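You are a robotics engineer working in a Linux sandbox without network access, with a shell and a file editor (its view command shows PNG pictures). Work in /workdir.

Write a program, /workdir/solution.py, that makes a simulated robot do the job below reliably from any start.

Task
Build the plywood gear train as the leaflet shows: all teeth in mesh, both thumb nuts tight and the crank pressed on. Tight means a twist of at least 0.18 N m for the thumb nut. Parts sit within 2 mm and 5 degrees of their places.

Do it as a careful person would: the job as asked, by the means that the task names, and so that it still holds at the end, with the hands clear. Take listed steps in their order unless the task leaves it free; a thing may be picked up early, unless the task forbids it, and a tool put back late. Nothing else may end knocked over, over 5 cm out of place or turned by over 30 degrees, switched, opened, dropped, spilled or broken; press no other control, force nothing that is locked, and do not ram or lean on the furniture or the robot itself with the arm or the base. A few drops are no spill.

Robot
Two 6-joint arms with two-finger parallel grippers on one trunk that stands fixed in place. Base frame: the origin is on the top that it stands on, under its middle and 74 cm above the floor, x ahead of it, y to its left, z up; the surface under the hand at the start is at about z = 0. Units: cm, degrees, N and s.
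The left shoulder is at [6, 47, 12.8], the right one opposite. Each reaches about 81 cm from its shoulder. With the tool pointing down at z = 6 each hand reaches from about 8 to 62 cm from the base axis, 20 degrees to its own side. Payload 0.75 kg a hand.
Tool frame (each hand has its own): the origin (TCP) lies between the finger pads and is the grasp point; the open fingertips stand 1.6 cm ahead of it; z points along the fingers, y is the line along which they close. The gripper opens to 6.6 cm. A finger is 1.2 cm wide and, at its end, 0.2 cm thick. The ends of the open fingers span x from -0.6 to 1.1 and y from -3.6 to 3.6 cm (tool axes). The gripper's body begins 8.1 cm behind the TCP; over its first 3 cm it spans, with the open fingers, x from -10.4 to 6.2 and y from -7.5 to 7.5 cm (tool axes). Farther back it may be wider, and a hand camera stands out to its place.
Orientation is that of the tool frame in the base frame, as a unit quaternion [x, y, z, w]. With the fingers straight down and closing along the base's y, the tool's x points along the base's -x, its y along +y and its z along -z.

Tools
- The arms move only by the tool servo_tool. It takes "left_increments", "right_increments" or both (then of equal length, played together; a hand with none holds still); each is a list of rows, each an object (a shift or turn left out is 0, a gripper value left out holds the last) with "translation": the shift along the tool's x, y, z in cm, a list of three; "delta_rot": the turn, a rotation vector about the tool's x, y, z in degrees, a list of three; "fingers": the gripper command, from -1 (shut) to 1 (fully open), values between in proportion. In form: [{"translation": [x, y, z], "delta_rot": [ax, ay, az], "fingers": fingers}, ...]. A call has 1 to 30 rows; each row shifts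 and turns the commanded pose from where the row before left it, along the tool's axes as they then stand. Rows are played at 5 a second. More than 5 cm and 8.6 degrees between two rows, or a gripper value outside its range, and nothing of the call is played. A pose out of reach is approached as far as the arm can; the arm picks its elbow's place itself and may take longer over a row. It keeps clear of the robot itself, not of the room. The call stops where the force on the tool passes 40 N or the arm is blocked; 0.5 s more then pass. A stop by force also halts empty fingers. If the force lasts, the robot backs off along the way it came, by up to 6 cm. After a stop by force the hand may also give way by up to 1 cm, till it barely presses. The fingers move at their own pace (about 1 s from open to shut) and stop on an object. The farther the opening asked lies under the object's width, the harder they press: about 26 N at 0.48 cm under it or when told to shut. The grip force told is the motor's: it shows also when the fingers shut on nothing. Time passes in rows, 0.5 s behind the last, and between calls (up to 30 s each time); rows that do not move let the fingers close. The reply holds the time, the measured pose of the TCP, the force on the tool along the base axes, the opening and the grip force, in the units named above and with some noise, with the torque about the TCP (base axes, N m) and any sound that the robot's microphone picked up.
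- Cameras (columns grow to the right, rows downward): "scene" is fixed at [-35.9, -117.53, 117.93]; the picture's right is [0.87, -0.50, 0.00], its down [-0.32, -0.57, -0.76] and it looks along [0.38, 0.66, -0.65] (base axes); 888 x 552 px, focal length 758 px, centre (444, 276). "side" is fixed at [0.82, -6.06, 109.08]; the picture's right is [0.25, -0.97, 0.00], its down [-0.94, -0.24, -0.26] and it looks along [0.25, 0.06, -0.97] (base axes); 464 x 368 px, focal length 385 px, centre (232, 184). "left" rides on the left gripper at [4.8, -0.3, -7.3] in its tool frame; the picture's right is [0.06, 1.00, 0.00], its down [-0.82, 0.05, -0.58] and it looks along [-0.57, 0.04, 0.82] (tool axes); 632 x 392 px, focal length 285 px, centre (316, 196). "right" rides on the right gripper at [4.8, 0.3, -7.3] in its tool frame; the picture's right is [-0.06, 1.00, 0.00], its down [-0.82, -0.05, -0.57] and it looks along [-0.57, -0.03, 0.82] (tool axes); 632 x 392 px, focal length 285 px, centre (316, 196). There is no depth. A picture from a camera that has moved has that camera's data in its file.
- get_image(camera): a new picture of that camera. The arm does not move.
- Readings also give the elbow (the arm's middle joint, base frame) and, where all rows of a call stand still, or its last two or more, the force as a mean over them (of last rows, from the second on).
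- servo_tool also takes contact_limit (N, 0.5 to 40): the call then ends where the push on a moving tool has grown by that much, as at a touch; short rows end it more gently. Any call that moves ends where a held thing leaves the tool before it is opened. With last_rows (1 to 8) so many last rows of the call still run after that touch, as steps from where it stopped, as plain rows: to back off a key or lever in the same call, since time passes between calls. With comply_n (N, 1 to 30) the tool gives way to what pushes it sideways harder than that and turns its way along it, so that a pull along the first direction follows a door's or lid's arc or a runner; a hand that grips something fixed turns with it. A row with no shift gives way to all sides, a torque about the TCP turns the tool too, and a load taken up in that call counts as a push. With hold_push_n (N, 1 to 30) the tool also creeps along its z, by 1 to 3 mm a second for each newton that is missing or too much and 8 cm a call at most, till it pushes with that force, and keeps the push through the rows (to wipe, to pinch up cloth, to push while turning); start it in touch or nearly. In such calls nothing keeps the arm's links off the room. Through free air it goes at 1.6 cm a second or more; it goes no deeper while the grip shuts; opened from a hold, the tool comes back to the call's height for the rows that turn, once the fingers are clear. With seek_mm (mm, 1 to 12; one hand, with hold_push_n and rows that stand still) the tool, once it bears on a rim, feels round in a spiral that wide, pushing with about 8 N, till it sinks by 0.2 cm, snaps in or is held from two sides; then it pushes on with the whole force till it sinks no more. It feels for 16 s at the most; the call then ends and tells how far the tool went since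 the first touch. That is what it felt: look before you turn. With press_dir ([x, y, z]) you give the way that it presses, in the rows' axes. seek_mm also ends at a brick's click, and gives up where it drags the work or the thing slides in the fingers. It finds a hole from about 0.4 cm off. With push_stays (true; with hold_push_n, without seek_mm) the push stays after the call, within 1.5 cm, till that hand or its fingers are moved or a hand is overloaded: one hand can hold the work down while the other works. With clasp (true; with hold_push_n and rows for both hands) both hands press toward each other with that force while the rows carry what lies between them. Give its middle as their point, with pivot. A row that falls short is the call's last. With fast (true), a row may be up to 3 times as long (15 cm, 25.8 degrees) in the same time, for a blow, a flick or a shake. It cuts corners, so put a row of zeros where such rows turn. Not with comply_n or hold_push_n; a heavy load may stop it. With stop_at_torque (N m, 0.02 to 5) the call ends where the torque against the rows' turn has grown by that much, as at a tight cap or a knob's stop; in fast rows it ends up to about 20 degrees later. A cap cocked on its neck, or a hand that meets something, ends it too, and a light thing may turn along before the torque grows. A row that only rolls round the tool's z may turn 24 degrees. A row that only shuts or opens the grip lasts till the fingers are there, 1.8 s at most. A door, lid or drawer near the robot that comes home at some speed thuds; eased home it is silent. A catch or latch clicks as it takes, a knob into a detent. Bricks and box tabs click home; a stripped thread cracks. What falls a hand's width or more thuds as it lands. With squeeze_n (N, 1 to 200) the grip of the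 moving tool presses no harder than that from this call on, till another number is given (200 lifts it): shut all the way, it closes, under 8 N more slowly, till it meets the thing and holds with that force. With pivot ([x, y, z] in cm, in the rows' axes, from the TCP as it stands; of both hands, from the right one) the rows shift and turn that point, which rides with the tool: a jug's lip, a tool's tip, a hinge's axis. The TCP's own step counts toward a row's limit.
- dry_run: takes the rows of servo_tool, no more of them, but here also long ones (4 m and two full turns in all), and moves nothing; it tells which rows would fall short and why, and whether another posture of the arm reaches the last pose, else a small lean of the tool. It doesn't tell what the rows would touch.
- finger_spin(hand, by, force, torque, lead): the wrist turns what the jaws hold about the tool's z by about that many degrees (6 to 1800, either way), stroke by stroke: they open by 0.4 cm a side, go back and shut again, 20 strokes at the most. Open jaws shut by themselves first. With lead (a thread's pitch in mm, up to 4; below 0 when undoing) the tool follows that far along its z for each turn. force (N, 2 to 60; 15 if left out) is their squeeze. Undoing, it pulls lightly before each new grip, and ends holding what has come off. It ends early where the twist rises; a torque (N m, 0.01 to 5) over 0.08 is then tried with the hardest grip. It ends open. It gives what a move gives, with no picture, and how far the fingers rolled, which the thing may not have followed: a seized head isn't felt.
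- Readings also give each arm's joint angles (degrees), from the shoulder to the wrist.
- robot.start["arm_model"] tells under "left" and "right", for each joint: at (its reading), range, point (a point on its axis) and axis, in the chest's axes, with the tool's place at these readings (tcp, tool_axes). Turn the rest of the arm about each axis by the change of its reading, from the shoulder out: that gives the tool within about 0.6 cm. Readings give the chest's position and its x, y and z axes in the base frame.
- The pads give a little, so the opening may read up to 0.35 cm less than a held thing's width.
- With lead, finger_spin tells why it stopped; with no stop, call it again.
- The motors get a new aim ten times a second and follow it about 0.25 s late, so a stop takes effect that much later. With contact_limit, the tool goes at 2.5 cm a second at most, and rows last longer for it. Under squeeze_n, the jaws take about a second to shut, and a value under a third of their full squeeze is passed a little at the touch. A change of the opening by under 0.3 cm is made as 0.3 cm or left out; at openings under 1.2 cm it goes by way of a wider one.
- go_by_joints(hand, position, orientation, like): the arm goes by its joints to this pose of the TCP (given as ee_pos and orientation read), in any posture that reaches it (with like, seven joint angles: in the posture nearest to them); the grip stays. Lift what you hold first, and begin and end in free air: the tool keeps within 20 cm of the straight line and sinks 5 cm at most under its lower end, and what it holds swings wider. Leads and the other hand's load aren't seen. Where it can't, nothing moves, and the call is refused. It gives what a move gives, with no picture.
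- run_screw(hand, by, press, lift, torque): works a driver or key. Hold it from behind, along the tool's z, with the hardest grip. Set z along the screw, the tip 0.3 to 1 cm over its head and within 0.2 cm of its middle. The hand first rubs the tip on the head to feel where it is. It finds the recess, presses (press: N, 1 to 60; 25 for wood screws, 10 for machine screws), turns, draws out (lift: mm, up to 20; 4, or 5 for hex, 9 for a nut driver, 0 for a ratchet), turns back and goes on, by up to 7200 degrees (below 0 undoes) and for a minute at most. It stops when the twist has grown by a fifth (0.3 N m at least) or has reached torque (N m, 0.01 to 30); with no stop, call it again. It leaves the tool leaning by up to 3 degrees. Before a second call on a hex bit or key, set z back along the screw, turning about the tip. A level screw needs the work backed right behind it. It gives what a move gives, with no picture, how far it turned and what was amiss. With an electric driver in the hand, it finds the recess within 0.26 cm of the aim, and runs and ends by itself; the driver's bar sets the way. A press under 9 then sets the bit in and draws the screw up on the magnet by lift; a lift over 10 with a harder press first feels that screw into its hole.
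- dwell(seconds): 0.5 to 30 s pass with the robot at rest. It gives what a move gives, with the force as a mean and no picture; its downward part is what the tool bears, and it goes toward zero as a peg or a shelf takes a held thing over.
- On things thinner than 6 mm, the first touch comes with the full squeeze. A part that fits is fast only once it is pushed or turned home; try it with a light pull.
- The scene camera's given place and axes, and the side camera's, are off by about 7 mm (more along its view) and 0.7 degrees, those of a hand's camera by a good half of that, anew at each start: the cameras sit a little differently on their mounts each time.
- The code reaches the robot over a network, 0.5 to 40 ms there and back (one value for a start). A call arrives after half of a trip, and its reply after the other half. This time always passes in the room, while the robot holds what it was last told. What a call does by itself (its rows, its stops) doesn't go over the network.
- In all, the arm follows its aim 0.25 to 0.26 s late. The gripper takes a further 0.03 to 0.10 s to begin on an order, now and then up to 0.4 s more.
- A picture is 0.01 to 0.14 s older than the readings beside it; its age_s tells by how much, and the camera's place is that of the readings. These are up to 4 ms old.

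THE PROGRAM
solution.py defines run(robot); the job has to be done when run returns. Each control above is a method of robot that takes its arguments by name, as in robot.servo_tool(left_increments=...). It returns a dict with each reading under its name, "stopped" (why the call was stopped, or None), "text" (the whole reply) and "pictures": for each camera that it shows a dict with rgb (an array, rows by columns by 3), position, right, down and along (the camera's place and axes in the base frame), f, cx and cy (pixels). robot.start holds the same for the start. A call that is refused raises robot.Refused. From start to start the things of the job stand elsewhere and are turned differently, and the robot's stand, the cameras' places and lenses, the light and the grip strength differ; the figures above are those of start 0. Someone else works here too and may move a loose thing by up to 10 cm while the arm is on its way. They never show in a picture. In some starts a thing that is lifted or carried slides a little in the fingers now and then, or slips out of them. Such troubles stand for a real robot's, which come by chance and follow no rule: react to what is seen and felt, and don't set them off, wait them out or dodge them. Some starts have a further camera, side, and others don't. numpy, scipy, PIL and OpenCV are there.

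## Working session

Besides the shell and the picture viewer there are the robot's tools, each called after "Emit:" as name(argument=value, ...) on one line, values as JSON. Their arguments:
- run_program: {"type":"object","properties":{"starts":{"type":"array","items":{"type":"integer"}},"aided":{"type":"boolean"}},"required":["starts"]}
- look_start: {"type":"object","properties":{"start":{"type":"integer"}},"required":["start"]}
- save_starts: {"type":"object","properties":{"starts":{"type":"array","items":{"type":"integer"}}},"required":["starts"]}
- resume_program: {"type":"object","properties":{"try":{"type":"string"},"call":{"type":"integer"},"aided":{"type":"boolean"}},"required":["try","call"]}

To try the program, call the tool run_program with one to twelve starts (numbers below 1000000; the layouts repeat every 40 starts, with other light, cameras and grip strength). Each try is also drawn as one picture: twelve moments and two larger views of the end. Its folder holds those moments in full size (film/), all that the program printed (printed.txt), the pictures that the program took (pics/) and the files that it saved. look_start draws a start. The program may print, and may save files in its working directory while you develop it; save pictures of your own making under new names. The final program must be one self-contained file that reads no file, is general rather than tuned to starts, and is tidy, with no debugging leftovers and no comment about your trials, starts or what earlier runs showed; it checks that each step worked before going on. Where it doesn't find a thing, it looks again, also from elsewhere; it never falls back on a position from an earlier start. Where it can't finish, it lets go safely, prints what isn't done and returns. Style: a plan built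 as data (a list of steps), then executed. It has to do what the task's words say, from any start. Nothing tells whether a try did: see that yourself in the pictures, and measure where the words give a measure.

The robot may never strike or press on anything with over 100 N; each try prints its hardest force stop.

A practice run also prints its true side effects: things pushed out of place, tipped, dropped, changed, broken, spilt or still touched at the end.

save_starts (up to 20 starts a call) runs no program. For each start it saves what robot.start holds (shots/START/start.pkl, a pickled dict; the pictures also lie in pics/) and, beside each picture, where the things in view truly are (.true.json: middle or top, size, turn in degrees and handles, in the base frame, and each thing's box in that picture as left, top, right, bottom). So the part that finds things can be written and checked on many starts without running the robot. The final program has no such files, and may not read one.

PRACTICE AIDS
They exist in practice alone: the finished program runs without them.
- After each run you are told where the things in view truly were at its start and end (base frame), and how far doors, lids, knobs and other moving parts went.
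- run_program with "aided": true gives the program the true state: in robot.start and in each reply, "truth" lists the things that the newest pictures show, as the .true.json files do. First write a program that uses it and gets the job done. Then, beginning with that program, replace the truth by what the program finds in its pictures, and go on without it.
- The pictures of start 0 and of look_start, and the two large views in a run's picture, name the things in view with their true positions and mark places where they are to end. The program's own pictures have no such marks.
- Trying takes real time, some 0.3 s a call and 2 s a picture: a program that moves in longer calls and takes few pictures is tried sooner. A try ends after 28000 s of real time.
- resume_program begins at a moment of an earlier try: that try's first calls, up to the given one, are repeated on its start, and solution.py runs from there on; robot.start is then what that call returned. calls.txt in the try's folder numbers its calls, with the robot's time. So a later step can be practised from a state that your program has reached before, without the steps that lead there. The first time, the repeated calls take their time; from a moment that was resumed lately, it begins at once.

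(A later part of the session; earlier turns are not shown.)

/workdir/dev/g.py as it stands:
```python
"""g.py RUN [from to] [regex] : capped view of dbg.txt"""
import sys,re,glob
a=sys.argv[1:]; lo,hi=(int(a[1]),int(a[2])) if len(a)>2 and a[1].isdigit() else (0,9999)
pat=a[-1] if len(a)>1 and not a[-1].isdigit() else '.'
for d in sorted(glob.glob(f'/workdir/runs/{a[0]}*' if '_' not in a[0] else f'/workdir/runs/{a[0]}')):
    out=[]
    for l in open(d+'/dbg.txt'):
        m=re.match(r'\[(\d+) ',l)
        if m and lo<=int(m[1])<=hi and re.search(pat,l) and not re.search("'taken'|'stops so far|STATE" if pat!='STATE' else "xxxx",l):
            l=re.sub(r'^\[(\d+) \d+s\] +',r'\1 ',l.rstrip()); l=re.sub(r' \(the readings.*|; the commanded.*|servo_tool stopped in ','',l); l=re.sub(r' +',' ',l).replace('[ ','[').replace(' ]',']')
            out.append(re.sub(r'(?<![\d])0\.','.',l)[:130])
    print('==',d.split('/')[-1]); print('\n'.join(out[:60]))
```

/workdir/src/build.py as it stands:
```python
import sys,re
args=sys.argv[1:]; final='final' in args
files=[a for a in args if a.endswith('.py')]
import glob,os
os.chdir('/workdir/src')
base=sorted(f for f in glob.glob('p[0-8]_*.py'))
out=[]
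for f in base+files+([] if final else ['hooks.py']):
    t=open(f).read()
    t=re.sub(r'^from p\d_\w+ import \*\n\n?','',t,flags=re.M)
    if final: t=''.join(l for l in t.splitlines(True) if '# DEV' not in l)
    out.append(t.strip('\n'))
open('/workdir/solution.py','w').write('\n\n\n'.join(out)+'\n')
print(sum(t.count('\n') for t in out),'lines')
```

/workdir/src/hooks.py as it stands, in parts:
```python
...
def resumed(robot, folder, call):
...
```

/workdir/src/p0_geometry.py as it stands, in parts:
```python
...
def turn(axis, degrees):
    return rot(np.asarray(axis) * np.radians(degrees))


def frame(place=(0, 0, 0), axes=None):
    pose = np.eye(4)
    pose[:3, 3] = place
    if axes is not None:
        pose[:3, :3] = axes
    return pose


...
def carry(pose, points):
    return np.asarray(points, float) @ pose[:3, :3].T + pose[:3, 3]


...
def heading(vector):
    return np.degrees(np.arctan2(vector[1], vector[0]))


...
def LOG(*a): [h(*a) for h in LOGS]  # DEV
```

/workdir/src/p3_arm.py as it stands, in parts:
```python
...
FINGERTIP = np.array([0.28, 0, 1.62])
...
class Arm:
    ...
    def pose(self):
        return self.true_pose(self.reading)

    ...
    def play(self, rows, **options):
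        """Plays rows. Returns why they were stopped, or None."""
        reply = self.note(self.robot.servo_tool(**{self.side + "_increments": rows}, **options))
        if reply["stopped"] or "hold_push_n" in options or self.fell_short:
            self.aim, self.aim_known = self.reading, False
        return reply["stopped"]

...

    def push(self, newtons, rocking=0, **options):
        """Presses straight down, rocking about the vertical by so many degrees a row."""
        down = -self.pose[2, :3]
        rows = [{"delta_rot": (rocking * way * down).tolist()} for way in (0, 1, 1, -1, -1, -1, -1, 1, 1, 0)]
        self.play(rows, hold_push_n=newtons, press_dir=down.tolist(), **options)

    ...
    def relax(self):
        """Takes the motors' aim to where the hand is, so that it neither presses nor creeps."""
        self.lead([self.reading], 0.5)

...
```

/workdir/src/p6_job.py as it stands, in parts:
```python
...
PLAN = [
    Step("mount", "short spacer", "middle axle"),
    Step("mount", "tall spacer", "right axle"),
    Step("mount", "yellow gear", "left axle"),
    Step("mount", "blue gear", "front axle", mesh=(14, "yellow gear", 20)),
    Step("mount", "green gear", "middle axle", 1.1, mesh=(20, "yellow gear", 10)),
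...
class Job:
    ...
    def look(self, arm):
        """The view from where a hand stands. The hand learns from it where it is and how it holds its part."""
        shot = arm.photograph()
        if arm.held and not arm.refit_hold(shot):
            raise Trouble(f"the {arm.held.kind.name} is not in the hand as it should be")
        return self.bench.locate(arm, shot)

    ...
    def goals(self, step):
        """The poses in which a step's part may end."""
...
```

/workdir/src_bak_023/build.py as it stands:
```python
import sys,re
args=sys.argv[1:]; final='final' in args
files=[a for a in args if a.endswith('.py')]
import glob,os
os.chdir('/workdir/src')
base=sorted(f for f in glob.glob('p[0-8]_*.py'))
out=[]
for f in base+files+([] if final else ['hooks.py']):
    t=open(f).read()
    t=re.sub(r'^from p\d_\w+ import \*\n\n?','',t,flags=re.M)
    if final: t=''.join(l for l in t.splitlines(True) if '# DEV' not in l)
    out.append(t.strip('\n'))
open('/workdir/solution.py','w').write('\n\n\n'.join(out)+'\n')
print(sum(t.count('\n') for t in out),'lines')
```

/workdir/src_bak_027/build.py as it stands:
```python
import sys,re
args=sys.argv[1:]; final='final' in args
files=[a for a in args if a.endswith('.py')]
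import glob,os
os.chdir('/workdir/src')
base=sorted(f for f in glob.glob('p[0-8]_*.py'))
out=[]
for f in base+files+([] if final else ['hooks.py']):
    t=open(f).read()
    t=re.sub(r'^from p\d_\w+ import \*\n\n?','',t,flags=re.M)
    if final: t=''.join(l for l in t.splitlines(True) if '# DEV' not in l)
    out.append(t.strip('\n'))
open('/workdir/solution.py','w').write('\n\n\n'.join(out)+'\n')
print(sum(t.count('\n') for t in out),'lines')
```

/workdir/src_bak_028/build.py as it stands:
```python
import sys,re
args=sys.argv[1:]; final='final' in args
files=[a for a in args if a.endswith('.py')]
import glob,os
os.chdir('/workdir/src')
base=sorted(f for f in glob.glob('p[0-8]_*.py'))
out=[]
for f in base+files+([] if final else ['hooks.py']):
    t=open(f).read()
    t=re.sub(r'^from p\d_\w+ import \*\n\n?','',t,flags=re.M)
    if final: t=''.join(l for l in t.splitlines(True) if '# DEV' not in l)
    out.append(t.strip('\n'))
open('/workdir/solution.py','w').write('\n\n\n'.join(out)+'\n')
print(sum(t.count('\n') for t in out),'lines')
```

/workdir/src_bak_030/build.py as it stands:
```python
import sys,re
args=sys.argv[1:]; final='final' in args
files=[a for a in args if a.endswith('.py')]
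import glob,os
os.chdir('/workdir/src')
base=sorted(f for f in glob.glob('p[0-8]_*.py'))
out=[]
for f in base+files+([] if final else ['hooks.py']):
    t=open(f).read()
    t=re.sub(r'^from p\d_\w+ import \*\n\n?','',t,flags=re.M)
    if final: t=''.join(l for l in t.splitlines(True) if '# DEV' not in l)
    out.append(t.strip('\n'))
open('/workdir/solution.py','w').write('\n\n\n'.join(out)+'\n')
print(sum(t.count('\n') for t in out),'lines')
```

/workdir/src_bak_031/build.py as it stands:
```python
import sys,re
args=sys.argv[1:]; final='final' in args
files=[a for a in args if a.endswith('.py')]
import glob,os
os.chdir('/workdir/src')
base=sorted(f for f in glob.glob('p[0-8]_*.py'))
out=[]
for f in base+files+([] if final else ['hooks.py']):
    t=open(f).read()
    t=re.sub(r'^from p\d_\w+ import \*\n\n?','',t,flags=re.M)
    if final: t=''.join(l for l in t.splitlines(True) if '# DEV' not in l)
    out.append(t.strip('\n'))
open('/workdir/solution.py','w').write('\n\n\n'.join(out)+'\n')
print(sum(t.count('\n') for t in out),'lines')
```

```bash
cd /workdir; python dev/g.py 031_start45 225 290 . ; python dev/g.py 031_start45 290 350 .
```

```text
== 031_start45
225 settle .175 [-.16 -. -.11 -.33 .09 .18]
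226 closed 2.28 2.4
229 hold 255 .97 [-.04 . -.05 -.06 .13 .08]
229 locate 185 .82 [.04 -.01 -.04 .03 -.02 .32] [.16 .29 .27]
231 hold 253 .96 [. -. -. -.02 .01 -.01]
231 locate 184 .82 [-.09 .05 .04 -.18 -.2 .21] [-.37 -.17 .28]
231 settle .284 [.23 -.04 .22 .01 -.16 -.17]
232 settle .327 [.26 -.12 . .34 -.16 -.18]
233 settle .271 [-.22 .03 -.1 .16 .16 .23]
234 settle .149 [-.09 .07 -.03 -.16 -.17 .23]
235 settle .191 [-.08 .11 -.02 . -.17 .39]
236 settle .129 [-.05 -.03 -.02 -.64 -.18 .31]
237 sink .24 [.06 -.06] [1.8 4.9 4.8]
238 sink -.03 [.08 -.05] [3.7 7.5 11.4]
239 hold 242 .92 [.02 . -.02 -.13 2.63 .02]
239 locate 187 .76 [.01 .01 -.04 -.09 -.07 -.04] [-.29]
239 level 3.1 5.37
241 sink 1.03 [.1 -.02] [-7.2 -12.8 4.]
242 sink 1.02 [.11 .01] [-7.1 -12.5 7.7]
243 hold 243 .92 [.02 . -.02 -.1 3.68 -.25]
243 locate 192 .8 [. -.01 -.01 -.01 -.06 -.28] [-.28]
243 level 3.1 5.34
244 pushed .93
245 hold 241 .92 [.01 . -.02 .04 1.28 -.28]
245 locate 189 .77 [-.01 .01 .02 -.09 -.12 -.19] [.17]
245 level 4.5 5.05
245 RETRY mount the bridge on the studs
248 hold 248 .94 [-.01 -. .01 .02 -.17 -.05]
248 locate 221 .88 [.06 -.03 -.02 .05 .19 -.21] [.19]
250 hold 251 .95 [. . -. .13 . -.01]
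250 locate 203 .89 [.05 -.01 .06 .11 .23 -.34] [-.23]
250 settle .419 [.29 .05 .13 -.05 .09 -.57]
251 settle .123 [.04 -.06 -.21 -.38 .22 -.09]
252 settle .155 [-.06 .03 -.36 -.3 -.05 .12]
253 settle .213 [-.15 -.09 -.17 -.3 -.04 .13]
254 settle .069 [-.04 -. .14 -.14 -.36 .11]
255 sink .44 [.04 .13] [1.4 1.3 7.2]
256 sink .44 [.05 .14] [1.5 1.1 14.1]
257 hold 248 .94 [. . . .11 .57 -.]
257 locate 189 .88 [-.01 -.01 .02 .03 .09 -.26] [-.26]
257 level .7 5.85
257 RETRY mount the bridge on the studs
260 hold 250 .95 [. -. -. .05 .02 -.01]
260 locate 226 .88 [.03 .01 . .08 .13 -.16] [.34 .24]
262 hold 251 .95 [-. -. . .07 . -.01]
262 locate 200 .86 [.02 -. .02 -.09 .15 -.16] [-.71 -.21]
262 settle .276 [.16 .04 .34 .33 -.24 -.34]
263 settle .155 [.12 .08 -.16 -.06 .13 .]
264 settle .212 [-.06 -.12 -.54 .03 .37 -.]
265 settle .324 [-.14 -.26 .09 -.38 .61 .13]
266 settle .091 [-.04 .02 .15 .35 .38 .03]
267 sink .38 [.09 .01] [.5 .5 2.7]
268 sink .04 [.08 -.] [-.3 -1.2 7.4]
269 sink -.08 [.11 -.02] [-.8 -1.6 11.2]
270 hold 251 .95 [-.02 -. -.02 .17 -2.38 -.15]
270 locate 186 .85 [-.01 .02 -.01 -.02 .04 -.26] [.33]
270 level 2.6 5.34
272 sink 1.03 [.11 -.01] [-6.4 -14.9 8.2]
273 sink 1.02 [.11 .02] [-2.9 -6.8 13.8]
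274 hold 251 .95 [-. -. -.03 .26 -2.62 .46]
== 031_start45
291 hold 248 .94 [.01 . -. -.03 .18 -.01]
291 locate 178 .8 [.05 .04 -.04 .02 .16 .28] [.4 .4 .18]
293 hold 248 .94 [-. . -. .02 .02 -.]
293 locate 177 .79 [.02 .02 -.01 .01 .09 .22] [-.21 -.13 -.34]
293 settle .158 [.05 .08 .37 .29 -.17 .1]
294 settle .107 [.01 .09 -.13 .13 .15 .09]
295 settle .202 [-.05 -.15 -.16 -.59 .38 .1]
296 settle .193 [.1 .14 .14 .69 -.24 .08]
297 settle .061 [.02 -.04 .07 .13 -.01 .09]
298 sink .35 [-.02 -.01] [1.1 .6 3.4]
299 sink -.3 [.02 .02] [-.5 .8 3.8]
300 hold 239 .9 [.01 -. -. -.08 .19 .09]
300 locate 178 .78 [-.02 -.01 .01 -.15 -.05 .09] [.26 -.22 .45]
300 level .5 5.1
302 sink .2 [-.01 -.01] [7.7 14.4 3.5]
303 sink .2 [-.01 -.01] [3.7 6.4 12.7]
304 hold 245 .93 [.01 . -. .03 2.05 -.11]
304 locate 191 .77 [.01 .02 -.03 -.03 -.01 .15] [.17 .26 .16 -.2]
304 level 1.7 4.5
305 pushed .4
306 hold 245 .93 [. -. -. -.03 -. -.]
306 locate 191 .76 [.01 .01 -.03 .07 .05 .26] []
306 level 1.8 4.49
306 RETRY mount the bridge on the studs
309 hold 238 .9 [. -.01 .05 1.05 11.37 1.39]
309 locate 205 .82 [.01 -.01 -.02 .02 .29 .32] [-.23 .16 -.47]
311 hold 242 .91 [-.01 -.01 .03 1.83 8.88 -.28]
311 locate 207 .83 [.04 .02 -. -.32 .07 -.25] [.24 -.18 -.22 .53]
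312 settle .172 [-.09 .06 -.01 -.27 .23 -.31]
313 settle .177 [-.1 .05 -.01 .01 .31 -.3]
314 settle .111 [-.02 .06 .04 .2 .03 .3]
315 sink .41 [.03 -.02] [1.3 3.8 2.6]
316 sink -.21 [.02 -.11] [-1.5 -.3 4.2]
317 hold 233 .87 [-.02 . -.04 -.26 3.6 -.54]
317 locate 210 .85 [.07 .01 . -.07 -.01 -.65] [-.18 -.27]
317 level 3.5 5.24
319 sink .76 [.07 -.01] [-2. -1.6 7.6]
320 sink .75 [.08 .02] [-2.1 -3.4 10.8]
321 hold 225 .84 [.01 . -.02 .37 5.12 -.99]
321 locate 205 .82 [.05 -.06 -. -.13 .25 -.45] [.18]
321 level 4.4 5.05
322 pushed .96
323 hold 232 .87 [-.01 -. .02 .08 -.05 -.08]
323 locate 210 .84 [.02 -.02 -.01 -.06 .05 -.25] []
323 level 4.4 5.04
323 RETRY mount the bridge on the studs
326 hold 222 .84 [-.11 -.02 .24 .43 9.87 1.93]
326 locate 199 .89 [-.01 .01 -.01 . .23 .03] [.53 .14 .28]
328 hold 200 .7 [.01 -.01 .02 1.32 10.05 -.6]
328 locate 129 .91 [.04 . -.01 -.61 .36 .18] [-.21]
329 settle .412 [-.35 -.06 -.22 -.73 .27 .13]
330 settle .419 [-.35 -.08 -.27 -.28 .1 .21]
331 settle .237 [.14 -.17 .03 .04 .15 .14]
332 settle .411 [.31 -.17 .04 .15 -.13 -.25]
333 settle .489 [.32 -.16 . -.09 .23 -.61]
334 settle .391 [.25 -.09 -.01 -.15 -.06 -.56]
335 settle .347 [.24 -.09 .03 -.15 -.13 -.41]
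337 sink .65 [.24 -.11] [3.3 -.7 4.2]
338 sink .05 [.21 -.13] [3.6 -3.1 5.6]
339 sink .02 [.21 -.13] [-3.6 -11.3 6.5]
```

View /workdir/runs/031_start45/film.png

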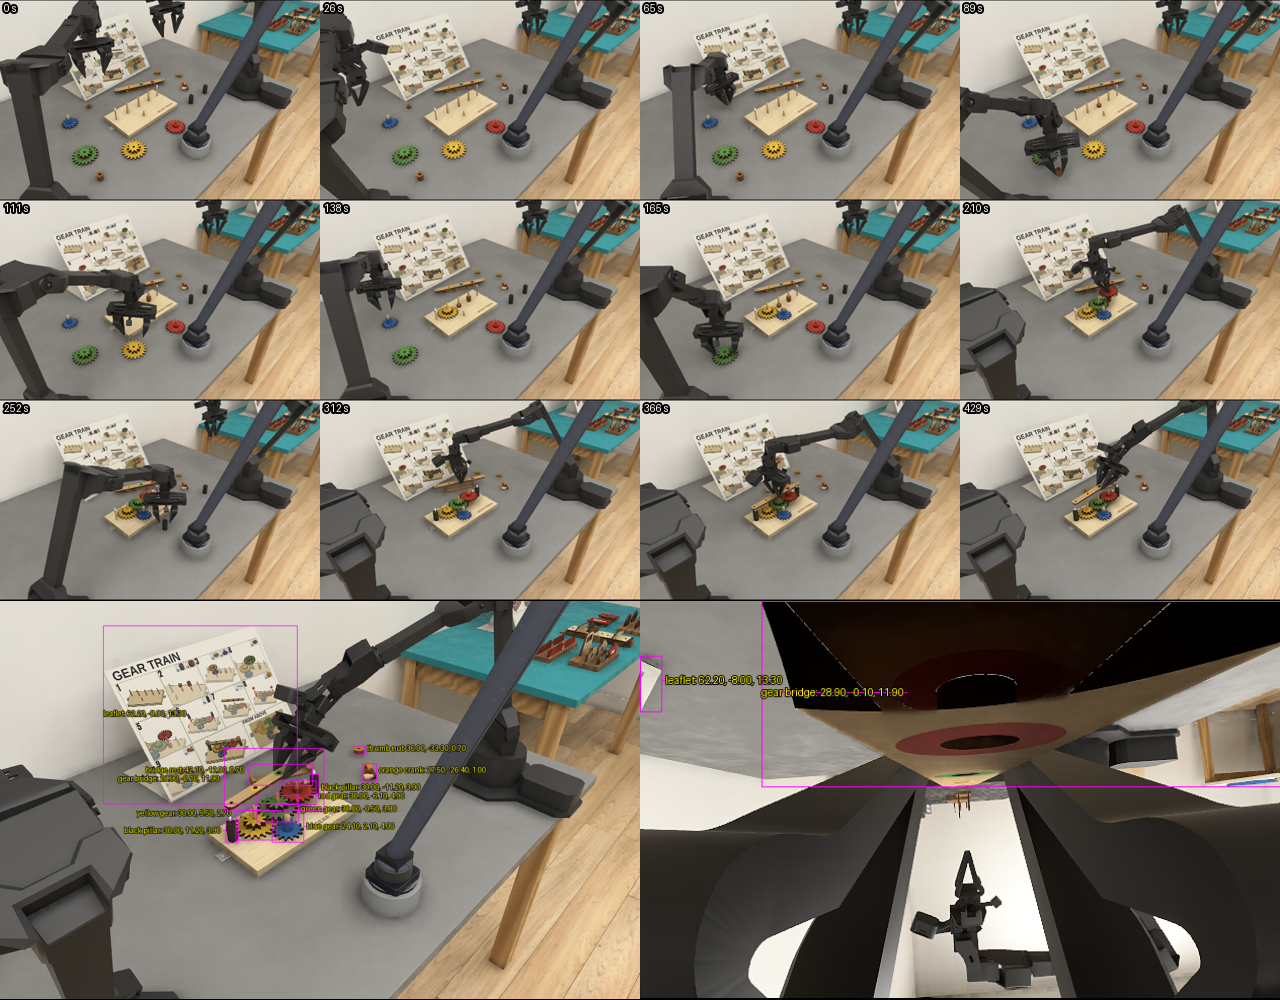

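```bash
cd /workdir; cat > dev/br.py <<'E'
import sys,re,glob
for pat in sys.argv[1:]:
  for d in sorted(glob.glob(f'/workdir/runs/{pat}_*')):
    L=open(d+'/dbg.txt').read().splitlines()
    s=[i for i,l in enumerate(L) if 'transfer bridge' in l]
    if not s: continue
    e=next((i for i in range(s[0],len(L)) if 'transfer thumb' in L[i]),len(L))
    print(d.split('/')[-1],re.sub(' +',' ',L[s[0]].split('transfer bridge')[1]))
    out=''; prev=None
    for l in L[s[0]:e]:
        n=[float(x) for x in re.findall(r'-?\d+\.\d*',l.split(']',1)[1])]
        if ' settle' in l: prev=n
        elif ' sink' in l:
            if prev: out+=f' set {prev[0]:.2f} yaw{prev[6]:+.2f}|'; prev=None
            out+=f' s{n[0]:+.2f}({n[1]:+.2f},{n[2]:+.2f})'
        elif ' hold' in l: h=n
        elif ' locate' in l: lo=n
        elif ' level' in l: out+=f' L[{n[1]:.2f} p{h[5]:+.1f} y{lo[6]:+.2f}]'
        elif ' pushed' in l: out+=f' P{n[0]}'
        elif 'RETRY' in l or ' inspect' in l: print('   ',out.replace('0.','.'),'RETRY' if 'RETRY' in l else 'ok'); out=''
E
python dev/br.py 030 031 | cut -c1-230
```

```text
030_start26  1 [50.2 -2.1 1.4] right 20 2.4 4.5 True
     set .09 yaw-.01| s+.16(-.00,-.07) s-.40(-.00,-.09) L[5.03 p-.2 y-.12] s-.17(+.01,-.00) ok
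030_start27  1 [46.6 1.4 1.4] left 20 2.4 4.7 True
     set .09 yaw+.05| s+.40(+.14,-.08) s+.40(+.13,-.08) L[5.82 p+.6 y-.17] RETRY
     set .10 yaw+.13| s+.14(-.06,+.01) s-.55(-.08,+.03) L[4.86 p+.4 y-.04] s-.09(+.03,-.05) ok
030_start28  1 [48.3 -7.4 1.4] right 20 2.4 4.2 True
     set .10 yaw-.05| s+.23(+.01,+.04) s-.45(-.02,-.01) L[4.97 p+.0 y+.09] s-.11(+.06,-.08) ok
030_start30  1 [50.4 -6.1 1.4] right 0 2.4 4.4 True
     set .09 yaw-.10| s+.47(+.11,+.05) s-.45(+.02,-.06) L[4.65 p+2.1 y-.08] s+.04(+.04,-.00) s-.13(+.04,-.02) ok
030_start31  1 [44.7 -8.7 1.4] right 0 2.4 1.5 True
     set .10 yaw-.22| s+.41(-.11,-.05) s-.49(-.11,-.05) L[4.94 p+.4 y-.05] s-.13(-.06,-.13) ok
030_start32  1 [39.3 -7.5 1.4] right 0 2.4 1.4 True
     set .08 yaw+.05| s+.21(-.03,-.00) s-.50(+.06,-.02) L[4.92 p+.1 y-.15] s-.15(-.01,-.02) ok
030_start33  1 [ 47.3 -10. 1.4] right 0 2.4 2.0 True
     set .10 yaw+.28| s+.06(-.02,-.02) s-.40(+.03,-.01) L[4.99 p+.4 y+.00] s-.14(+.04,-.05) ok
030_start34  1 [ 40.3 -12.2 1.5] right 0 2.4 1.1 True
     set .07 yaw+.03| s+.05(-.01,-.01) s-.49(+.10,-.04) L[4.94 p+.1 y-.24] s-.10(-.00,-.00) ok
030_start35  1 [44.2 -9.2 1.4] right 0 2.4 1.3 True
     set .17 yaw+.16| s+.08(-.02,-.08) s-.23(+.01,+.04) L[5.18 p+.1 y-.04] s-.17(+.00,-.02) ok
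030_start36  1 [43.1 -8. 1.5] right 0 2.4 0.9 True
     set .10 yaw-.12| s+.27(+.05,+.02) s-.42(+.03,-.04) L[4.99 p-.7 y+.06] s-.15(+.02,+.00) ok
030_start37  1 [45.1 0.5 1.4] right 20 2.4 3.5 True
     set .08 yaw+.11| s+.14(-.02,+.03) s-.36(+.01,+.04) L[5.05 p+.1 y+.03] s-.17(+.05,-.05) ok
031_start29  1 [40.1 -2.1 1.4] right 0 2.4 2.8 True
     set .08 yaw+.30| s+.44(-.08,+.01) s-.40(-.06,+.03) L[5.02 p+.0 y+.01] s+.36(-.06,+.00) s-.09(-.09,-.03) ok
031_start34  1 [ 40.2 -12.2 1.5] right 0 2.4 0.9 True
     set .06 yaw+.02| s+.32(-.07,+.02) s-.41(+.06,+.03) L[5.01 p+.8 y-.10] s-.03(+.02,+.00) ok
031_start38  1 [36.7 -0.3 1.4] right 10 2.4 2.2 True
     set .12 yaw+.15| s+.09(-.06,-.14) s-.38(-.01,-.17) L[5.06 p+.3 y-.14] s-.09(-.02,-.15) ok
031_start39  1 [37.6 2.5 1.4] left 0 2.4 2.2 True
     set .11 yaw-.43| s+.28(+.02,+.02) s-.42(-.00,-.02) L[5.00 p+.6 y+.48] s-.21(+.01,+.03) ok
031_start40  1 [48.6 4.8 1.4] left 20 2.4 5.1 True
     set .14 yaw-.18| s+.33(-.09,+.01) s-.52(-.04,+.02) L[4.91 p+.0 y+.18] s-.21(+.02,+.04) ok
031_start41  1 [47.2 12. 1.5] left 0 2.4 2.1 True
     set .08 yaw-.02| s+.48(+.19,-.05) s+.48(+.20,-.05) L[5.90 p+.6 y+.04] RETRY
     set .05 yaw-.06| s+.22(-.05,-.01) s-.60(-.07,+.00) L[4.81 p+.0 y+.00] s-.11(-.07,+.02) ok
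031_start42  1 [46.2 8.3 1.4] left 10 2.4 3.4 True
     set .09 yaw-.06| s+.39(-.02,-.09) s-.46(+.04,+.03) L[4.94 p+.0 y+.08] s-.19(-.01,-.05) ok
031_start43  1 [47.1 -8.2 1.5] right 10 2.4 2.3 True
     set .08 yaw-.04| s+.48(+.01,+.14) s+.48(+.01,+.15) L[5.89 p+.8 y-.22] RETRY
     set .07 yaw-.19| s+.20(+.03,+.00) s-.27(+.03,-.00) L[5.14 p+.0 y-.04] s-.06(+.03,+.01) ok
031_start44  1 [41.6 5.8 1.5] left 0 2.4 2.2 True
     set .13 yaw-.51| s+.51(+.09,-.10) s+.50(+.09,-.12) L[5.90 p+.7 y+.00] RETRY
     set .09 yaw+.11| s+.47(+.19,-.22) s+.46(+.18,-.21) L[5.87 p+.8 y-.04] RETRY
     set .08 yaw+.13| s+.22(+.01,-.01) s-.22(+.02,-.02) L[5.19 p-1.5 y+.06] s+.60(+.03,+.02) s-.15(+.05,+.09) ok
031_start45  1 [ 42. -12.2 1.5] right 0 2.4 1.0 True
     set .13 yaw+.31| s+.24(+.06,-.06) s-.03(+.08,-.05) L[5.37 p+2.6 y-.04] s+1.03(+.10,-.02) s+1.02(+.11,+.01) L[5.34 p+3.7 y-.28] P.93 L[5.05 p+1.3 y-.19] RETRY
     set .07 yaw+.11| s+.44(+.04,+.13) s+.44(+.05,+.14) L[5.85 p+.6 y-.26] RETRY
     set .09 yaw+.03| s+.38(+.09,+.01) s+.04(+.08,-.00) s-.08(+.11,-.02) L[5.34 p-2.4 y-.26] s+1.03(+.11,-.01) s+1.02(+.11,+.02) L[5.35 p-2.6 y-.25] P1.25 L[5.35 p-.0 y-.15] RETRY
     set .11 yaw+.14| s+.45(+.05,+.14) s+.45(+.06,+.15) L[5.86 p+.6 y+.25] RETRY
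     set .06 yaw+.09| s+.35(-.02,-.01) s-.30(+.02,+.02) L[5.10 p+.2 y+.09] s+.20(-.01,-.01) s+.20(-.01,-.01) L[4.50 p+2.0 y+.15] P.4 L[4.49 p-.0 y+.26] RETRY
     set .11 yaw+.30| s+.41(+.03,-.02) s-.21(+.02,-.11) L[5.24 p+3.6 y-.65] s+.76(+.07,-.01) s+.75(+.08,+.02) L[5.05 p+5.1 y-.45] P.96 L[5.04 p-.1 y-.25] RETRY
     set .35 yaw-.41| s+.65(+.24,-.11) s+.05(+.21,-.13) s+.02(+.21,-.13) L[5.38 p+2.6 y-.13] s+1.03(+.10,+.16) s+1.00(+.13,+.16) L[5.27 p+4.1 y-.13] P1.11 L[5.21 p-.0 y-.13] RETRYTraceback (most recent call last):
  File "/workdir/dev/br.py", line 11, in <module>
    n=[float(x) for x in re.findall(r'-?\d+\.\d*',l.split(']',1)[1])]
                                                  ~~~~~~~~~~~~~~^^^
IndexError: list index out of range
```

```bash
cd /workdir; python dev/g.py 031_start45 200 240 STATE; cat src/x_scr.py src/x_drop.py; cat dev/c.py; sed -n 240,250p runs/031_start45/calls.txt | cut -c1-150
```

```text
== 031_start45
206 STATE 206 place mount the pillar on the right stud
219 STATE 219 mount mount the bridge on the studs
227 STATE 227 place mount the bridge on the studs
def run(robot):
    job = resumed(robot, '013_start18', 169); arm = job.arms[0]; step = PLAN[9]; tip = 5.7
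    arm.held = None; arm.aim = arm.reading
    def tell(tag):
        r = robot.log[-1][2]
        LOG(tag, round(carry(arm.pose, FINGERTIP)[2] - 1.8, 2), 'q7', r['left_joint angles'][6], Posture(arm.shoulder, arm.reading).roll.round(), 'F', r['left_contact_force'], 'M', r['left_moment'], r['left_width'], r['left_grip_force'], r['stopped'])
    def pic():
        r = robot.get_image(camera='left'); LOG('truth', [t for t in r.get('truth', []) if 'nut' in str(t)])
    def place(h, x):
        job.look(arm)
        goal = frame(job.goals(step)[0][:3, 3] + Z * (h - 4.7 + 1.62), attitude(heading(-arm.pose[:3, 0]))) @ frame((-x, 0, 0))
        for _ in range(5):
            arm.inch(goal, FINGERTIP)
            LOG('   at', difference(arm.pose, goal) * [1, 1, 1, 57, 57, 57])
            if length(difference(arm.pose, goal)[:3]) < 0.12: break
    arm.roll(-60); place(5.3, 0)
    for k in range(3):
        arm.set_fingers(0); arm.roll(300); arm.set_fingers(3.7); arm.roll(-300)
    arm.set_fingers(0); arm.roll(200); tell('x'); pic()
    for h, x, per, sq in ((5.3, 0, 3, 18), (4.92, 0, 3, 18), (4.92, 0.28, 3, 18), (4.92, 0.28, 23, 18), (4.92, 0, 3, 200), (4.92, 0.28, 3, 200), (4.92, 0.28, 23, 200)):
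        arm.set_fingers(3.7); arm.roll(-75); place(h, x)
        arm.set_fingers(0, squeeze_n=sq); arm.play([{}] * 3); tell(f'grip {h} {x} {per} {sq}')
        arm.roll(75, per, **({'pivot': [x, 0, 0]} if x else {})); arm.aim = arm.reading; tell('rolled'); pic()
PLAN[:] = [PLAN[k] for k in (0, 1, 2, 3, 4, 5, 6, 9, 13)]
PLAN[7] = replace(PLAN[7], peg='right stud')
_take, _perform, _todo = Job.take, Job.perform, [0]
def _perform2(self, step):
    _todo[0] = 1
    try: _perform(self, step)
    except Trouble as t:
        LOG('GAVE UP', step, t); print('gave up', step, t)
        self.free_hand(); self.bench.mounted.append(Part(KINDS[step.part], self.goals(step)[0]))
def _take2(self, transfer):
    ok = _take(self, transfer)
    if ok and _todo[0]:
        _todo[0] = 0; arm = transfer.arm; rng = np.random.default_rng(int(abs(arm.reading[0, 3]) * 1000))
        flat = 'gear' in transfer.part.kind.name
        for _ in range(50):
            lean = rng.uniform(-30, 30) if flat else rng.choice([-1, 1]) * rng.uniform(15, 40)
            T = shifted(arm.pose, np.r_[rng.normal(0, 0.7, 2), rng.uniform(4, 8)]) @ frame(axes=turn(Y, lean))
            if np.isfinite(cheapest(arm, [T], 4, self.bench.obstacles())[0]): break
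        else: T = shifted(arm.pose, 5 * Z)
        arm.move(shifted(arm.pose, 3 * Z), T); LOG('DROP', transfer.part.kind.name, round(lean), T[:3, 3])
        arm.set_fingers(arm.opening + 1); arm.set_fingers(0)
        raise Trouble('dropped')
    return ok
Job.take, Job.perform = _take2, _perform2
"""c.py RUN from to : readings per call"""
import pickle,sys
L=pickle.load(open(f'/workdir/runs/{sys.argv[1]}/log.pkl','rb'))
for i in range(int(sys.argv[2]),min(int(sys.argv[3])+1,len(L))):
    n,kw,r=L[i]
    if n=='get_image': print(i,'pic',kw['camera']); continue
    s='left' if 'left_increments' in kw else 'right'
    rows=kw.get(s+'_increments',[])
    print(i,s[0],len(rows),{k:v for k,v in kw.items() if 'incr' not in k and k!='press_dir'} or '',rows[0].get('fingers','') if rows else '',r.get(s+'_ee_pos'),r.get(s+'_contact_force'),r.get(s+'_moment',[0]*3)[2],r.get(s+'_width'),r.get(s+'_grip_force'),(r.get('stopped') or '')[-40:],r.get('heard',''))
240 323.7 s servo_tool
241 324.7 s servo_tool
242 325.6 s servo_tool
243 325.7 s get_image
244 328.5 s servo_tool
245 328.5 s get_image
246 330.0 s servo_tool
247 331.4 s servo_tool
248 331.4 s get_image
249 332.8 s servo_tool
250 332.8 s get_image
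```

```bash
cd /workdir; python - <<'E'
p='src/p3_arm.py'; t=open(p).read()
t=t.replace('''    def push(self, newtons, rocking=0, **options):
        """Presses straight down, rocking about the vertical by so many degrees a row."""
        down = -self.pose[2, :3]
        rows = [{"delta_rot": (rocking * way * down).tolist()} for way in (0, 1, 1, -1, -1, -1, -1, 1, 1, 0)]
''','''    def push(self, newtons, rocking=0, sway=0, **options):
        """Presses straight down, rocking about the vertical or swaying from finger to finger by so much a row."""
        down, ways = -self.pose[2, :3], np.repeat((0, 1, 1, -1, -1, -1, -1, 1, 1, 0), 2 if sway else 1)
        rows = [{"delta_rot": (rocking * way * down).tolist(), "translation": (sway * way * Y).tolist()} for way in ways]
''')
open(p,'w').write(t)
E
cat > src/x_sway.py <<'E'
def run(robot):
    job = resumed(robot, '031_start45', 227); arm = job.arms[1]; step = PLAN[8]
    arm.aim = arm.reading
    def ends(tag):
        job.look(arm); LOG(tag, carry(arm.pose @ arm.hold, [(0, 11.2, 0), (0, -11.2, 0)]) - job.goals(step)[0][:3, 3], arm.force)
    job.look(arm); ends('start')
    for n in (6, 12):
        arm.relax(); arm.push(n, sway=0.13); ends(f'pushed {n}')
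E
python src/build.py x_sway.py
```

```text
1953 lines
```

Emit:
resume_program(try="031_start45", call=243)

```text
start 45: the program ran to its end; ended at 339 s after 9 calls; force stops 0; side effects: gear bridge is still touched; picture: runs/032_start45/film.png
truly, at the start (base frame, cm): short spacer middle [46.6, 13.5, 0.6], turned -169.0 degrees; tall spacer middle [12.8, 30.4, 1.1], turned 173.0 degrees; black pillar middle [17.7, -30.1, 2.1], turned -162.0 degrees; black pillar middle [17.4, -19.5, 2.1], turned -112.0 degrees; blue gear middle [42.8, 24.4, 2.2], turned -4.0 degrees; yellow gear middle [14.3, 15.8, 0.9], turned -160.0 degrees; green gear middle [24.3, 28.8, 0.9], turned -116.0 degrees; red gear middle [11.8, -3.1, 0.9], turned 175.0 degrees; gear bridge middle [42.1, -12.0, 1.7], turned -112.0 degrees; thumb nut middle [36.0, -33.3, 0.7], turned 169.0 degrees; thumb nut middle [46.1, -27.6, 0.7], turned 173.0 degrees; orange crank middle [27.5, -26.4, 1.0], turned 153.0 degrees; bridge rest middle [42.1, -12.0, 0.7], turned -112.0 degrees; leaflet middle [62.2, -8.0, 13.3], turned -86.0 degrees
truly, at the end (base frame, cm): short spacer middle [30.0, -0.5, 2.4], turned 154.0 degrees; tall spacer middle [30.0, -6.1, 2.9], turned -90.0 degrees; black pillar middle [30.0, -11.2, 3.9], turned -162.0 degrees; black pillar middle [30.0, 11.2, 3.9], turned -112.0 degrees; blue gear middle [24.1, 2.1, 4.0], turned 1.0 degrees; yellow gear middle [30.0, 5.5, 2.7], turned -157.0 degrees; green gear middle [30.0, -0.5, 3.8], turned -118.0 degrees; red gear middle [30.0, -6.1, 4.9], turned 177.0 degrees; gear bridge middle [30.1, 0.1, 7.1], turned -89.0 degrees; thumb nut middle [36.0, -33.3, 0.7], turned 169.0 degrees; thumb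 nut middle [46.1, -27.6, 0.7], turned 173.0 degrees; orange crank middle [27.5, -26.4, 1.0], turned 153.0 degrees; bridge rest middle [42.1, -12.0, 0.7], turned -113.0 degrees; leaflet middle [62.2, -8.0, 13.3], turned -86.0 degrees
0 troubles
```

```bash
cd /workdir; cat runs/032_start45/dbg.txt | cut -c1-150; python dev/c.py 032_start45 1 9
```

```text
[2 327s]   hold 243 0.92 [ 0.    0.   -0.09 -0.17  6.44 -0.18]
[2 327s]   locate 190 0.79 [-0.02  0.02 -0.03 -0.11 -0.21 -0.15] [-0.28  0.46]
[3 327s]   hold 247 0.94 [ 0.    0.   -0.01 -0.11  0.04 -0.  ]
[3 327s]   locate 189 0.79 [-0.01  0.    0.   -0.04 -0.05 -0.09] [ 0.16 -0.13]
[3 327s] start [[  0.01  11.17   0.64]
 [  0.21 -11.2    1.83]] [ -7.6 -13.7   8.7]
[6 333s]   hold 242 0.92 [ 0.    0.   -0.02  0.21  0.79 -0.38]
[6 333s]   locate 194 0.78 [-0.01  0.    0.01 -0.05 -0.03 -0.01] [-0.23]
[6 333s] pushed 6 [[ -0.09  11.18   0.09]
 [  0.24 -11.15   1.81]] [-1.4 -0.4 10.2]
[9 339s]   hold 241 0.92 [ 0.04 -0.   -0.07  0.26  0.37 -0.12]
[9 339s]   locate 186 0.76 [-0.01 -0.    0.03 -0.1  -0.14  0.01] [ 0.21 -0.22]
[9 339s] pushed 12 [[ -0.08  11.18   0.08]
 [  0.24 -11.16   1.81]] [-3.  -4.  15.9]
[9 339s] END cpu 3
1 r 0 {'seconds': 0.5}  [29.99, 0.64, 8.2] [-7.6, -13.7, 8.7] 0.09 2.28 27.3  
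2 pic right
3 pic right
4 r 1   [29.96, 0.67, 7.89] [-4.9, -8.2, 6.3] 0.04 2.3 26.8  
5 r 20 {'hold_push_n': 6}  [29.97, 0.68, 7.88] [-1.4, -0.4, 10.2] 0.07 2.28 26.7  
6 pic right
7 r 1   [29.97, 0.68, 7.88] [-2.0, -1.1, 11.0] 0.04 2.28 26.9  
8 r 20 {'hold_push_n': 12}  [29.97, 0.71, 7.81] [-3.0, -4.0, 15.9] 0.03 2.28 27.0  
9 pic right
```

```bash
cd /workdir; cat > src/x_sway.py <<'E'
def run(robot):
    job = resumed(robot, '031_start45', 227); arm = job.arms[1]; step = PLAN[8]
    arm.aim = arm.reading
    def ends(tag):
        job.look(arm); LOG(tag, (carry(arm.pose @ arm.hold, [(0, 11.2, 0), (0, -11.2, 0)]) - job.goals(step)[0][:3, 3]).ravel(), arm.force, arm.reading[:3, 3], round(heading(arm.reading[:3, 0]), 2))
    job.look(arm); ends('start')
    arm.relax(); arm.push(6); ends('pushed')
    R = lambda: arm.pose[:3, :3].T
    for d in (-0.25, -0.5, -0.8):
        arm.play([{}] + [{'translation': (R() @ X * d / 6).tolist()}] * 6 + [{}] * 2, hold_push_n=6, press_dir=(R() @ -Z).tolist()); ends(f'shift {d}')
    for d in (-1, -2):
        arm.play([{}] + [{'delta_rot': (R() @ Z * d / 6).tolist()}] * 6 + [{}] * 2, hold_push_n=6, press_dir=(R() @ -Z).tolist()); ends(f'turn {d}')
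E
python src/build.py x_sway.py
```

```text
1957 lines
```

Emit:
resume_program(try="031_start45", call=243)

```text
start 45: the program ran to its end; ended at 345 s after 16 calls; force stops 0; side effects: gear bridge is still touched; picture: runs/033_start45/film.png
truly, at the start (base frame, cm): short spacer middle [46.6, 13.5, 0.6], turned -169.0 degrees; tall spacer middle [12.8, 30.4, 1.1], turned 173.0 degrees; black pillar middle [17.7, -30.1, 2.1], turned -162.0 degrees; black pillar middle [17.4, -19.5, 2.1], turned -112.0 degrees; blue gear middle [42.8, 24.4, 2.2], turned -4.0 degrees; yellow gear middle [14.3, 15.8, 0.9], turned -160.0 degrees; green gear middle [24.3, 28.8, 0.9], turned -116.0 degrees; red gear middle [11.8, -3.1, 0.9], turned 175.0 degrees; gear bridge middle [42.1, -12.0, 1.7], turned -112.0 degrees; thumb nut middle [36.0, -33.3, 0.7], turned 169.0 degrees; thumb nut middle [46.1, -27.6, 0.7], turned 173.0 degrees; orange crank middle [27.5, -26.4, 1.0], turned 153.0 degrees; bridge rest middle [42.1, -12.0, 0.7], turned -112.0 degrees; leaflet middle [62.2, -8.0, 13.3], turned -86.0 degrees
truly, at the end (base frame, cm): black pillar middle [30.0, -11.2, 3.9], turned -162.0 degrees; black pillar middle [30.0, 11.2, 3.9], turned -112.0 degrees; blue gear middle [24.1, 2.1, 4.0], turned 1.0 degrees; yellow gear middle [30.0, 5.5, 2.7], turned -157.0 degrees; green gear middle [30.0, -0.5, 3.8], turned -118.0 degrees; red gear middle [30.0, -6.1, 4.9], turned 177.0 degrees; gear bridge middle [30.0, 0.0, 6.2], turned -90.0 degrees; thumb nut middle [36.0, -33.3, 0.7], turned 169.0 degrees; thumb nut middle [46.1, -27.6, 0.7], turned 173.0 degrees; orange crank middle [27.5, -26.4, 1.0], turned 153.0 degrees; bridge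 rest middle [42.1, -12.0, 0.7], turned -113.0 degrees; leaflet middle [62.2, -8.0, 13.3], turned -86.0 degrees
0 troubles
```

```bash
cd /workdir; grep -v -E 'hold|locate' runs/033_start45/dbg.txt | cut -c1-150
```

```text
[3 327s] start [  0.    11.17   0.64   0.21 -11.2    1.84] [ -6.8 -14.1   8.3] [29.98  0.64  8.21] -85.09
[6 331s] pushed [ -0.1   11.17   0.09   0.21 -11.16   1.81] [-3.8 -6.   9.5] [29.93  0.67  7.9 ] -85.09
[8 334s] shift -0.25 [ -0.1   11.18   0.08   0.21 -11.15   1.83] [1.1 0.9 8.6] [29.93  0.68  7.9 ] -85.09
[10 336s] shift -0.5 [ -0.1   11.19   0.09   0.23 -11.15   1.81] [4.2 6.4 9.7] [29.93  0.68  7.9 ] -85.08
[12 339s] shift -0.8 [ -0.11  11.12   0.05  -0.03 -11.27   0.62] [6.  8.2 4.2] [29.78  0.56  7.27] -86.04
[14 342s] turn -1 [ -0.12  11.15   0.02  -0.02 -11.25   0.09] [ 0.3 -6.6  4. ] [29.77  0.58  7.  ] -86.28
[16 344s] turn -2 [ -0.1   11.16   0.04  -0.02 -11.24   0.05] [4.8 5.2 9.7] [29.78  0.6   6.98] -87.72
[16 344s] END cpu 4
```

```bash
cd /workdir; python - <<'E'
p='src/p3_arm.py'; t=open(p).read()
t=t.replace('''    def push(self, newtons, rocking=0, sway=0, **options):
        """Presses straight down, rocking about the vertical or swaying from finger to finger by so much a row."""
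        down, ways = -self.pose[2, :3], np.repeat((0, 1, 1, -1, -1, -1, -1, 1, 1, 0), 2 if sway else 1)
        rows = [{"delta_rot": (rocking * way * down).tolist(), "translation": (sway * way * Y).tolist()} for way in ways]
''','''    def push(self, newtons, rocking=0, **options):
        """Presses straight down, rocking about the vertical by so many degrees either way."""
        down, ways = -self.pose[2, :3], [0, 0] + [1] * 5 + [-1] * 10 + [1] * 5 + [0] * 3 if rocking else [0] * 10
        rows = [{"delta_rot": (rocking / 5 * way * down).tolist()} for way in ways]
''')
open(p,'w').write(t)
E
cat > src/x_sway.py <<'E'
def run(robot):
    job = resumed(robot, '031_start45', 227); arm = job.arms[1]; step = PLAN[8]
    arm.aim = arm.reading
    arm.hold = frame(FINGERTIP, turn(Y, HINT)) @ frame(-FINGERTIP) @ arm.hold
    B = np.array([(0, 11.2, 0), (0, -11.2, 0)])
    def ends(tag):
        job.look(arm); LOG(tag, (carry(arm.pose @ arm.hold, B) - job.goals(step)[0][:3, 3]).ravel(), arm.force, arm.reading[:3, 3], round(heading(arm.reading[:3, 0]), 2))
    job.look(arm); ends('start')
    for n in (5, 10):
        low = B[carry(arm.pose @ arm.hold, B)[:, 2].argmin()]
        arm.push(n, rocking=6, pivot=carry(arm.hold, low).tolist()); ends(f'pushed {n}')
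HINT = 3
E
python src/build.py x_sway.py
```

```text
1957 lines
```

Emit:
resume_program(try="031_start45", call=243)

```text
start 45: the program ran to its end; ended at 339 s after 7 calls; force stops 0; side effects: gear green is still touched; gear bridge is still touched; picture: runs/034_start45/film.png
truly, at the start (base frame, cm): short spacer middle [46.6, 13.5, 0.6], turned -169.0 degrees; tall spacer middle [12.8, 30.4, 1.1], turned 173.0 degrees; black pillar middle [17.7, -30.1, 2.1], turned -162.0 degrees; black pillar middle [17.4, -19.5, 2.1], turned -112.0 degrees; blue gear middle [42.8, 24.4, 2.2], turned -4.0 degrees; yellow gear middle [14.3, 15.8, 0.9], turned -160.0 degrees; green gear middle [24.3, 28.8, 0.9], turned -116.0 degrees; red gear middle [11.8, -3.1, 0.9], turned 175.0 degrees; gear bridge middle [42.1, -12.0, 1.7], turned -112.0 degrees; thumb nut middle [36.0, -33.3, 0.7], turned 169.0 degrees; thumb nut middle [46.1, -27.6, 0.7], turned 173.0 degrees; orange crank middle [27.5, -26.4, 1.0], turned 153.0 degrees; bridge rest middle [42.1, -12.0, 0.7], turned -112.0 degrees; leaflet middle [62.2, -8.0, 13.3], turned -86.0 degrees
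truly, at the end (base frame, cm): black pillar middle [30.0, -11.2, 3.9], turned -162.0 degrees; black pillar middle [30.0, 11.2, 3.9], turned -113.0 degrees; blue gear middle [24.1, 2.1, 4.0], turned 1.0 degrees; yellow gear middle [30.0, 5.5, 2.7], turned -157.0 degrees; green gear middle [30.0, -0.5, 3.8], turned -118.0 degrees; red gear middle [30.0, -6.1, 4.9], turned 176.0 degrees; gear bridge middle [30.1, 0.0, 6.2], turned -90.0 degrees; thumb nut middle [36.0, -33.3, 0.7], turned 169.0 degrees; thumb nut middle [46.1, -27.6, 0.7], turned 173.0 degrees; orange crank middle [27.5, -26.4, 1.0], turned 153.0 degrees; bridge rest middle [42.1, -12.0, 0.7], turned -113.0 degrees; leaflet middle [62.2, -8.0, 13.3], turned -86.0 degrees
0 troubles
```

Emit:
resume_program(try="031_start45", call=274)

```text
start 45: the program ran to its end; ended at 367 s after 7 calls; force stops 0; side effects: gear green is still touched; gear bridge is still touched; picture: runs/035_start45/film.png
truly, at the start (base frame, cm): short spacer middle [46.6, 13.5, 0.6], turned -169.0 degrees; tall spacer middle [12.8, 30.4, 1.1], turned 173.0 degrees; black pillar middle [17.7, -30.1, 2.1], turned -162.0 degrees; black pillar middle [17.4, -19.5, 2.1], turned -112.0 degrees; blue gear middle [42.8, 24.4, 2.2], turned -4.0 degrees; yellow gear middle [14.3, 15.8, 0.9], turned -160.0 degrees; green gear middle [24.3, 28.8, 0.9], turned -116.0 degrees; red gear middle [11.8, -3.1, 0.9], turned 175.0 degrees; gear bridge middle [42.1, -12.0, 1.7], turned -112.0 degrees; thumb nut middle [36.0, -33.3, 0.7], turned 169.0 degrees; thumb nut middle [46.1, -27.6, 0.7], turned 173.0 degrees; orange crank middle [27.5, -26.4, 1.0], turned 153.0 degrees; bridge rest middle [42.1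, -12.0, 0.7], turned -112.0 degrees; leaflet middle [62.2, -8.0, 13.3], turned -86.0 degrees
truly, at the end (base frame, cm): black pillar middle [30.0, -11.2, 3.9], turned -162.0 degrees; black pillar middle [30.0, 11.2, 3.9], turned -112.0 degrees; blue gear middle [24.1, 2.1, 4.0], turned 1.0 degrees; yellow gear middle [30.0, 5.5, 2.7], turned -157.0 degrees; green gear middle [30.0, -0.5, 3.8], turned -119.0 degrees; red gear middle [30.0, -6.1, 4.9], turned 176.0 degrees; gear bridge middle [30.0, 0.0, 6.2], turned -90.0 degrees; thumb nut middle [36.0, -33.3, 0.7], turned 169.0 degrees; thumb nut middle [46.1, -27.6, 0.7], turned 173.0 degrees; orange crank middle [27.5, -26.4, 1.0], turned 153.0 degrees; bridge rest middle [42.1, -12.0, 0.7], turned -113.0 degrees; leaflet middle [62.2, -8.0, 13.3], turned -86.0 degrees
0 troubles
```

Emit:
resume_program(try="031_start45", call=304)

```text
start 45: the program ran to its end; ended at 394 s after 7 calls; force stops 0; side effects: gear green is still touched; gear bridge is still touched; picture: runs/036_start45/film.png
truly, at the start (base frame, cm): short spacer middle [46.6, 13.5, 0.6], turned -169.0 degrees; tall spacer middle [12.8, 30.4, 1.1], turned 173.0 degrees; black pillar middle [17.7, -30.1, 2.1], turned -162.0 degrees; black pillar middle [17.4, -19.5, 2.1], turned -112.0 degrees; blue gear middle [42.8, 24.4, 2.2], turned -4.0 degrees; yellow gear middle [14.3, 15.8, 0.9], turned -160.0 degrees; green gear middle [24.3, 28.8, 0.9], turned -116.0 degrees; red gear middle [11.8, -3.1, 0.9], turned 175.0 degrees; gear bridge middle [42.1, -12.0, 1.7], turned -112.0 degrees; thumb nut middle [36.0, -33.3, 0.7], turned 169.0 degrees; thumb nut middle [46.1, -27.6, 0.7], turned 173.0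 degrees; orange crank middle [27.5, -26.4, 1.0], turned 153.0 degrees; bridge rest middle [42.1, -12.0, 0.7], turned -112.0 degrees; leaflet middle [62.2, -8.0, 13.3], turned -86.0 degrees
truly, at the end (base frame, cm): black pillar middle [30.0, -11.2, 3.9], turned -161.0 degrees; black pillar middle [30.0, 11.2, 3.9], turned -112.0 degrees; blue gear middle [24.1, 2.1, 4.0], turned 1.0 degrees; yellow gear middle [30.0, 5.5, 2.7], turned -158.0 degrees; green gear middle [30.0, -0.5, 3.8], turned -120.0 degrees; red gear middle [30.0, -6.1, 4.9], turned 177.0 degrees; gear bridge middle [30.0, 0.0, 6.2], turned -90.0 degrees; thumb nut middle [36.0, -33.3, 0.7], turned 169.0 degrees; thumb nut middle [46.1, -27.6, 0.7], turned 173.0 degrees; orange crank middle [27.5, -26.4, 1.0], turned 153.0 degrees; bridge rest middle [42.1, -12.0, 0.7], turned -113.0 degrees; leaflet middle [62.2, -8.0, 13.3], turned -86.0 degrees
0 troubles
```

```bash
cd /workdir; for r in 034 035 036; do grep -v -E 'locate' runs/${r}_start45/dbg.txt | cut -c1-150; done
```

```text
[2 327s]   hold 245 0.93 [ 0.02  0.   -0.09 -0.17  3.46 -0.17]
[3 327s]   hold 243 0.92 [ 0.    0.   -0.01 -0.11  0.04 -0.01]
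[3 327s] start [  0.01  11.17   0.64   0.21 -11.2    1.83] [ -6.8 -14.    8.3] [29.98  0.64  8.21] -85.09
[5 333s]   hold 228 0.87 [ 0.25  0.   -0.26  0.24 -3.43  0.53]
[5 333s] pushed 5 [ -0.    11.18   0.02   0.05 -11.22   0.04] [1.4 4.3 6.2] [29.89  0.88  6.74] -84.94
[7 339s]   hold 220 0.89 [ 0.15  0.02 -0.61  0.12  0.71  0.92]
[7 339s] pushed 10 [ -0.01  11.19   0.04   0.09 -11.21   0.01] [ 1.1  4.6 11.3] [29.89  1.08  6.14] -83.78
[7 339s] END cpu 3
[2 354s]   hold 250 0.95 [ 0.01  0.   -0.15  0.45  0.17 -0.09]
[3 354s]   hold 248 0.94 [ 0.   -0.   -0.    0.21  0.01 -0.01]
[3 354s] start [  0.11  11.2    1.76   0.06 -11.18   0.73] [-3.7 -7.3 13.7] [29.94  0.61  8.14] -85.41
[5 361s]   hold 235 0.9 [ 0.2   0.   -0.13 -0.4   2.73  0.38]
[5 361s] pushed 5 [ -0.05  11.22   0.02   0.05 -11.18   0.05] [-4.3 -9.7  9.7] [29.84  0.83  6.81] -84.61
[7 366s]   hold 224 0.91 [ 0.42  0.04 -0.69 -0.07  0.58  1.23]
[7 366s] pushed 10 [ -0.02  11.19   0.03   0.05 -11.21   0.03] [-1.  -0.2 10.7] [29.85  1.29  6.17] -83.35
[7 366s] END cpu 3
[2 381s]   hold 235 0.89 [ 0.01  0.   -0.16  0.02 -2.29  0.28]
[3 381s]   hold 245 0.93 [-0.   -0.    0.    0.02  0.01 -0.  ]
[3 381s] start [ -0.08  11.2    0.05   0.08 -11.19   0.7 ] [ 3.6  6.6 12.2] [29.88  0.75  7.28] -85.06
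[5 388s]   hold 227 0.87 [ 0.15  0.   -0.19 -0.1  -1.54  0.52]
[5 388s] pushed 5 [ -0.13  11.2    0.01   0.09 -11.2    0.03] [3.7 6.  6.5] [29.84  0.89  6.73] -84.41
[7 394s]   hold 219 0.89 [ 0.11  0.02 -0.62 -0.02  0.28  0.49]
[7 394s] pushed 10 [ -0.05  11.18   0.06   0.01 -11.22   0.02] [ 2.4  6.8 13.4] [29.85  0.97  6.13] -84.24
[7 394s] END cpu 3
```

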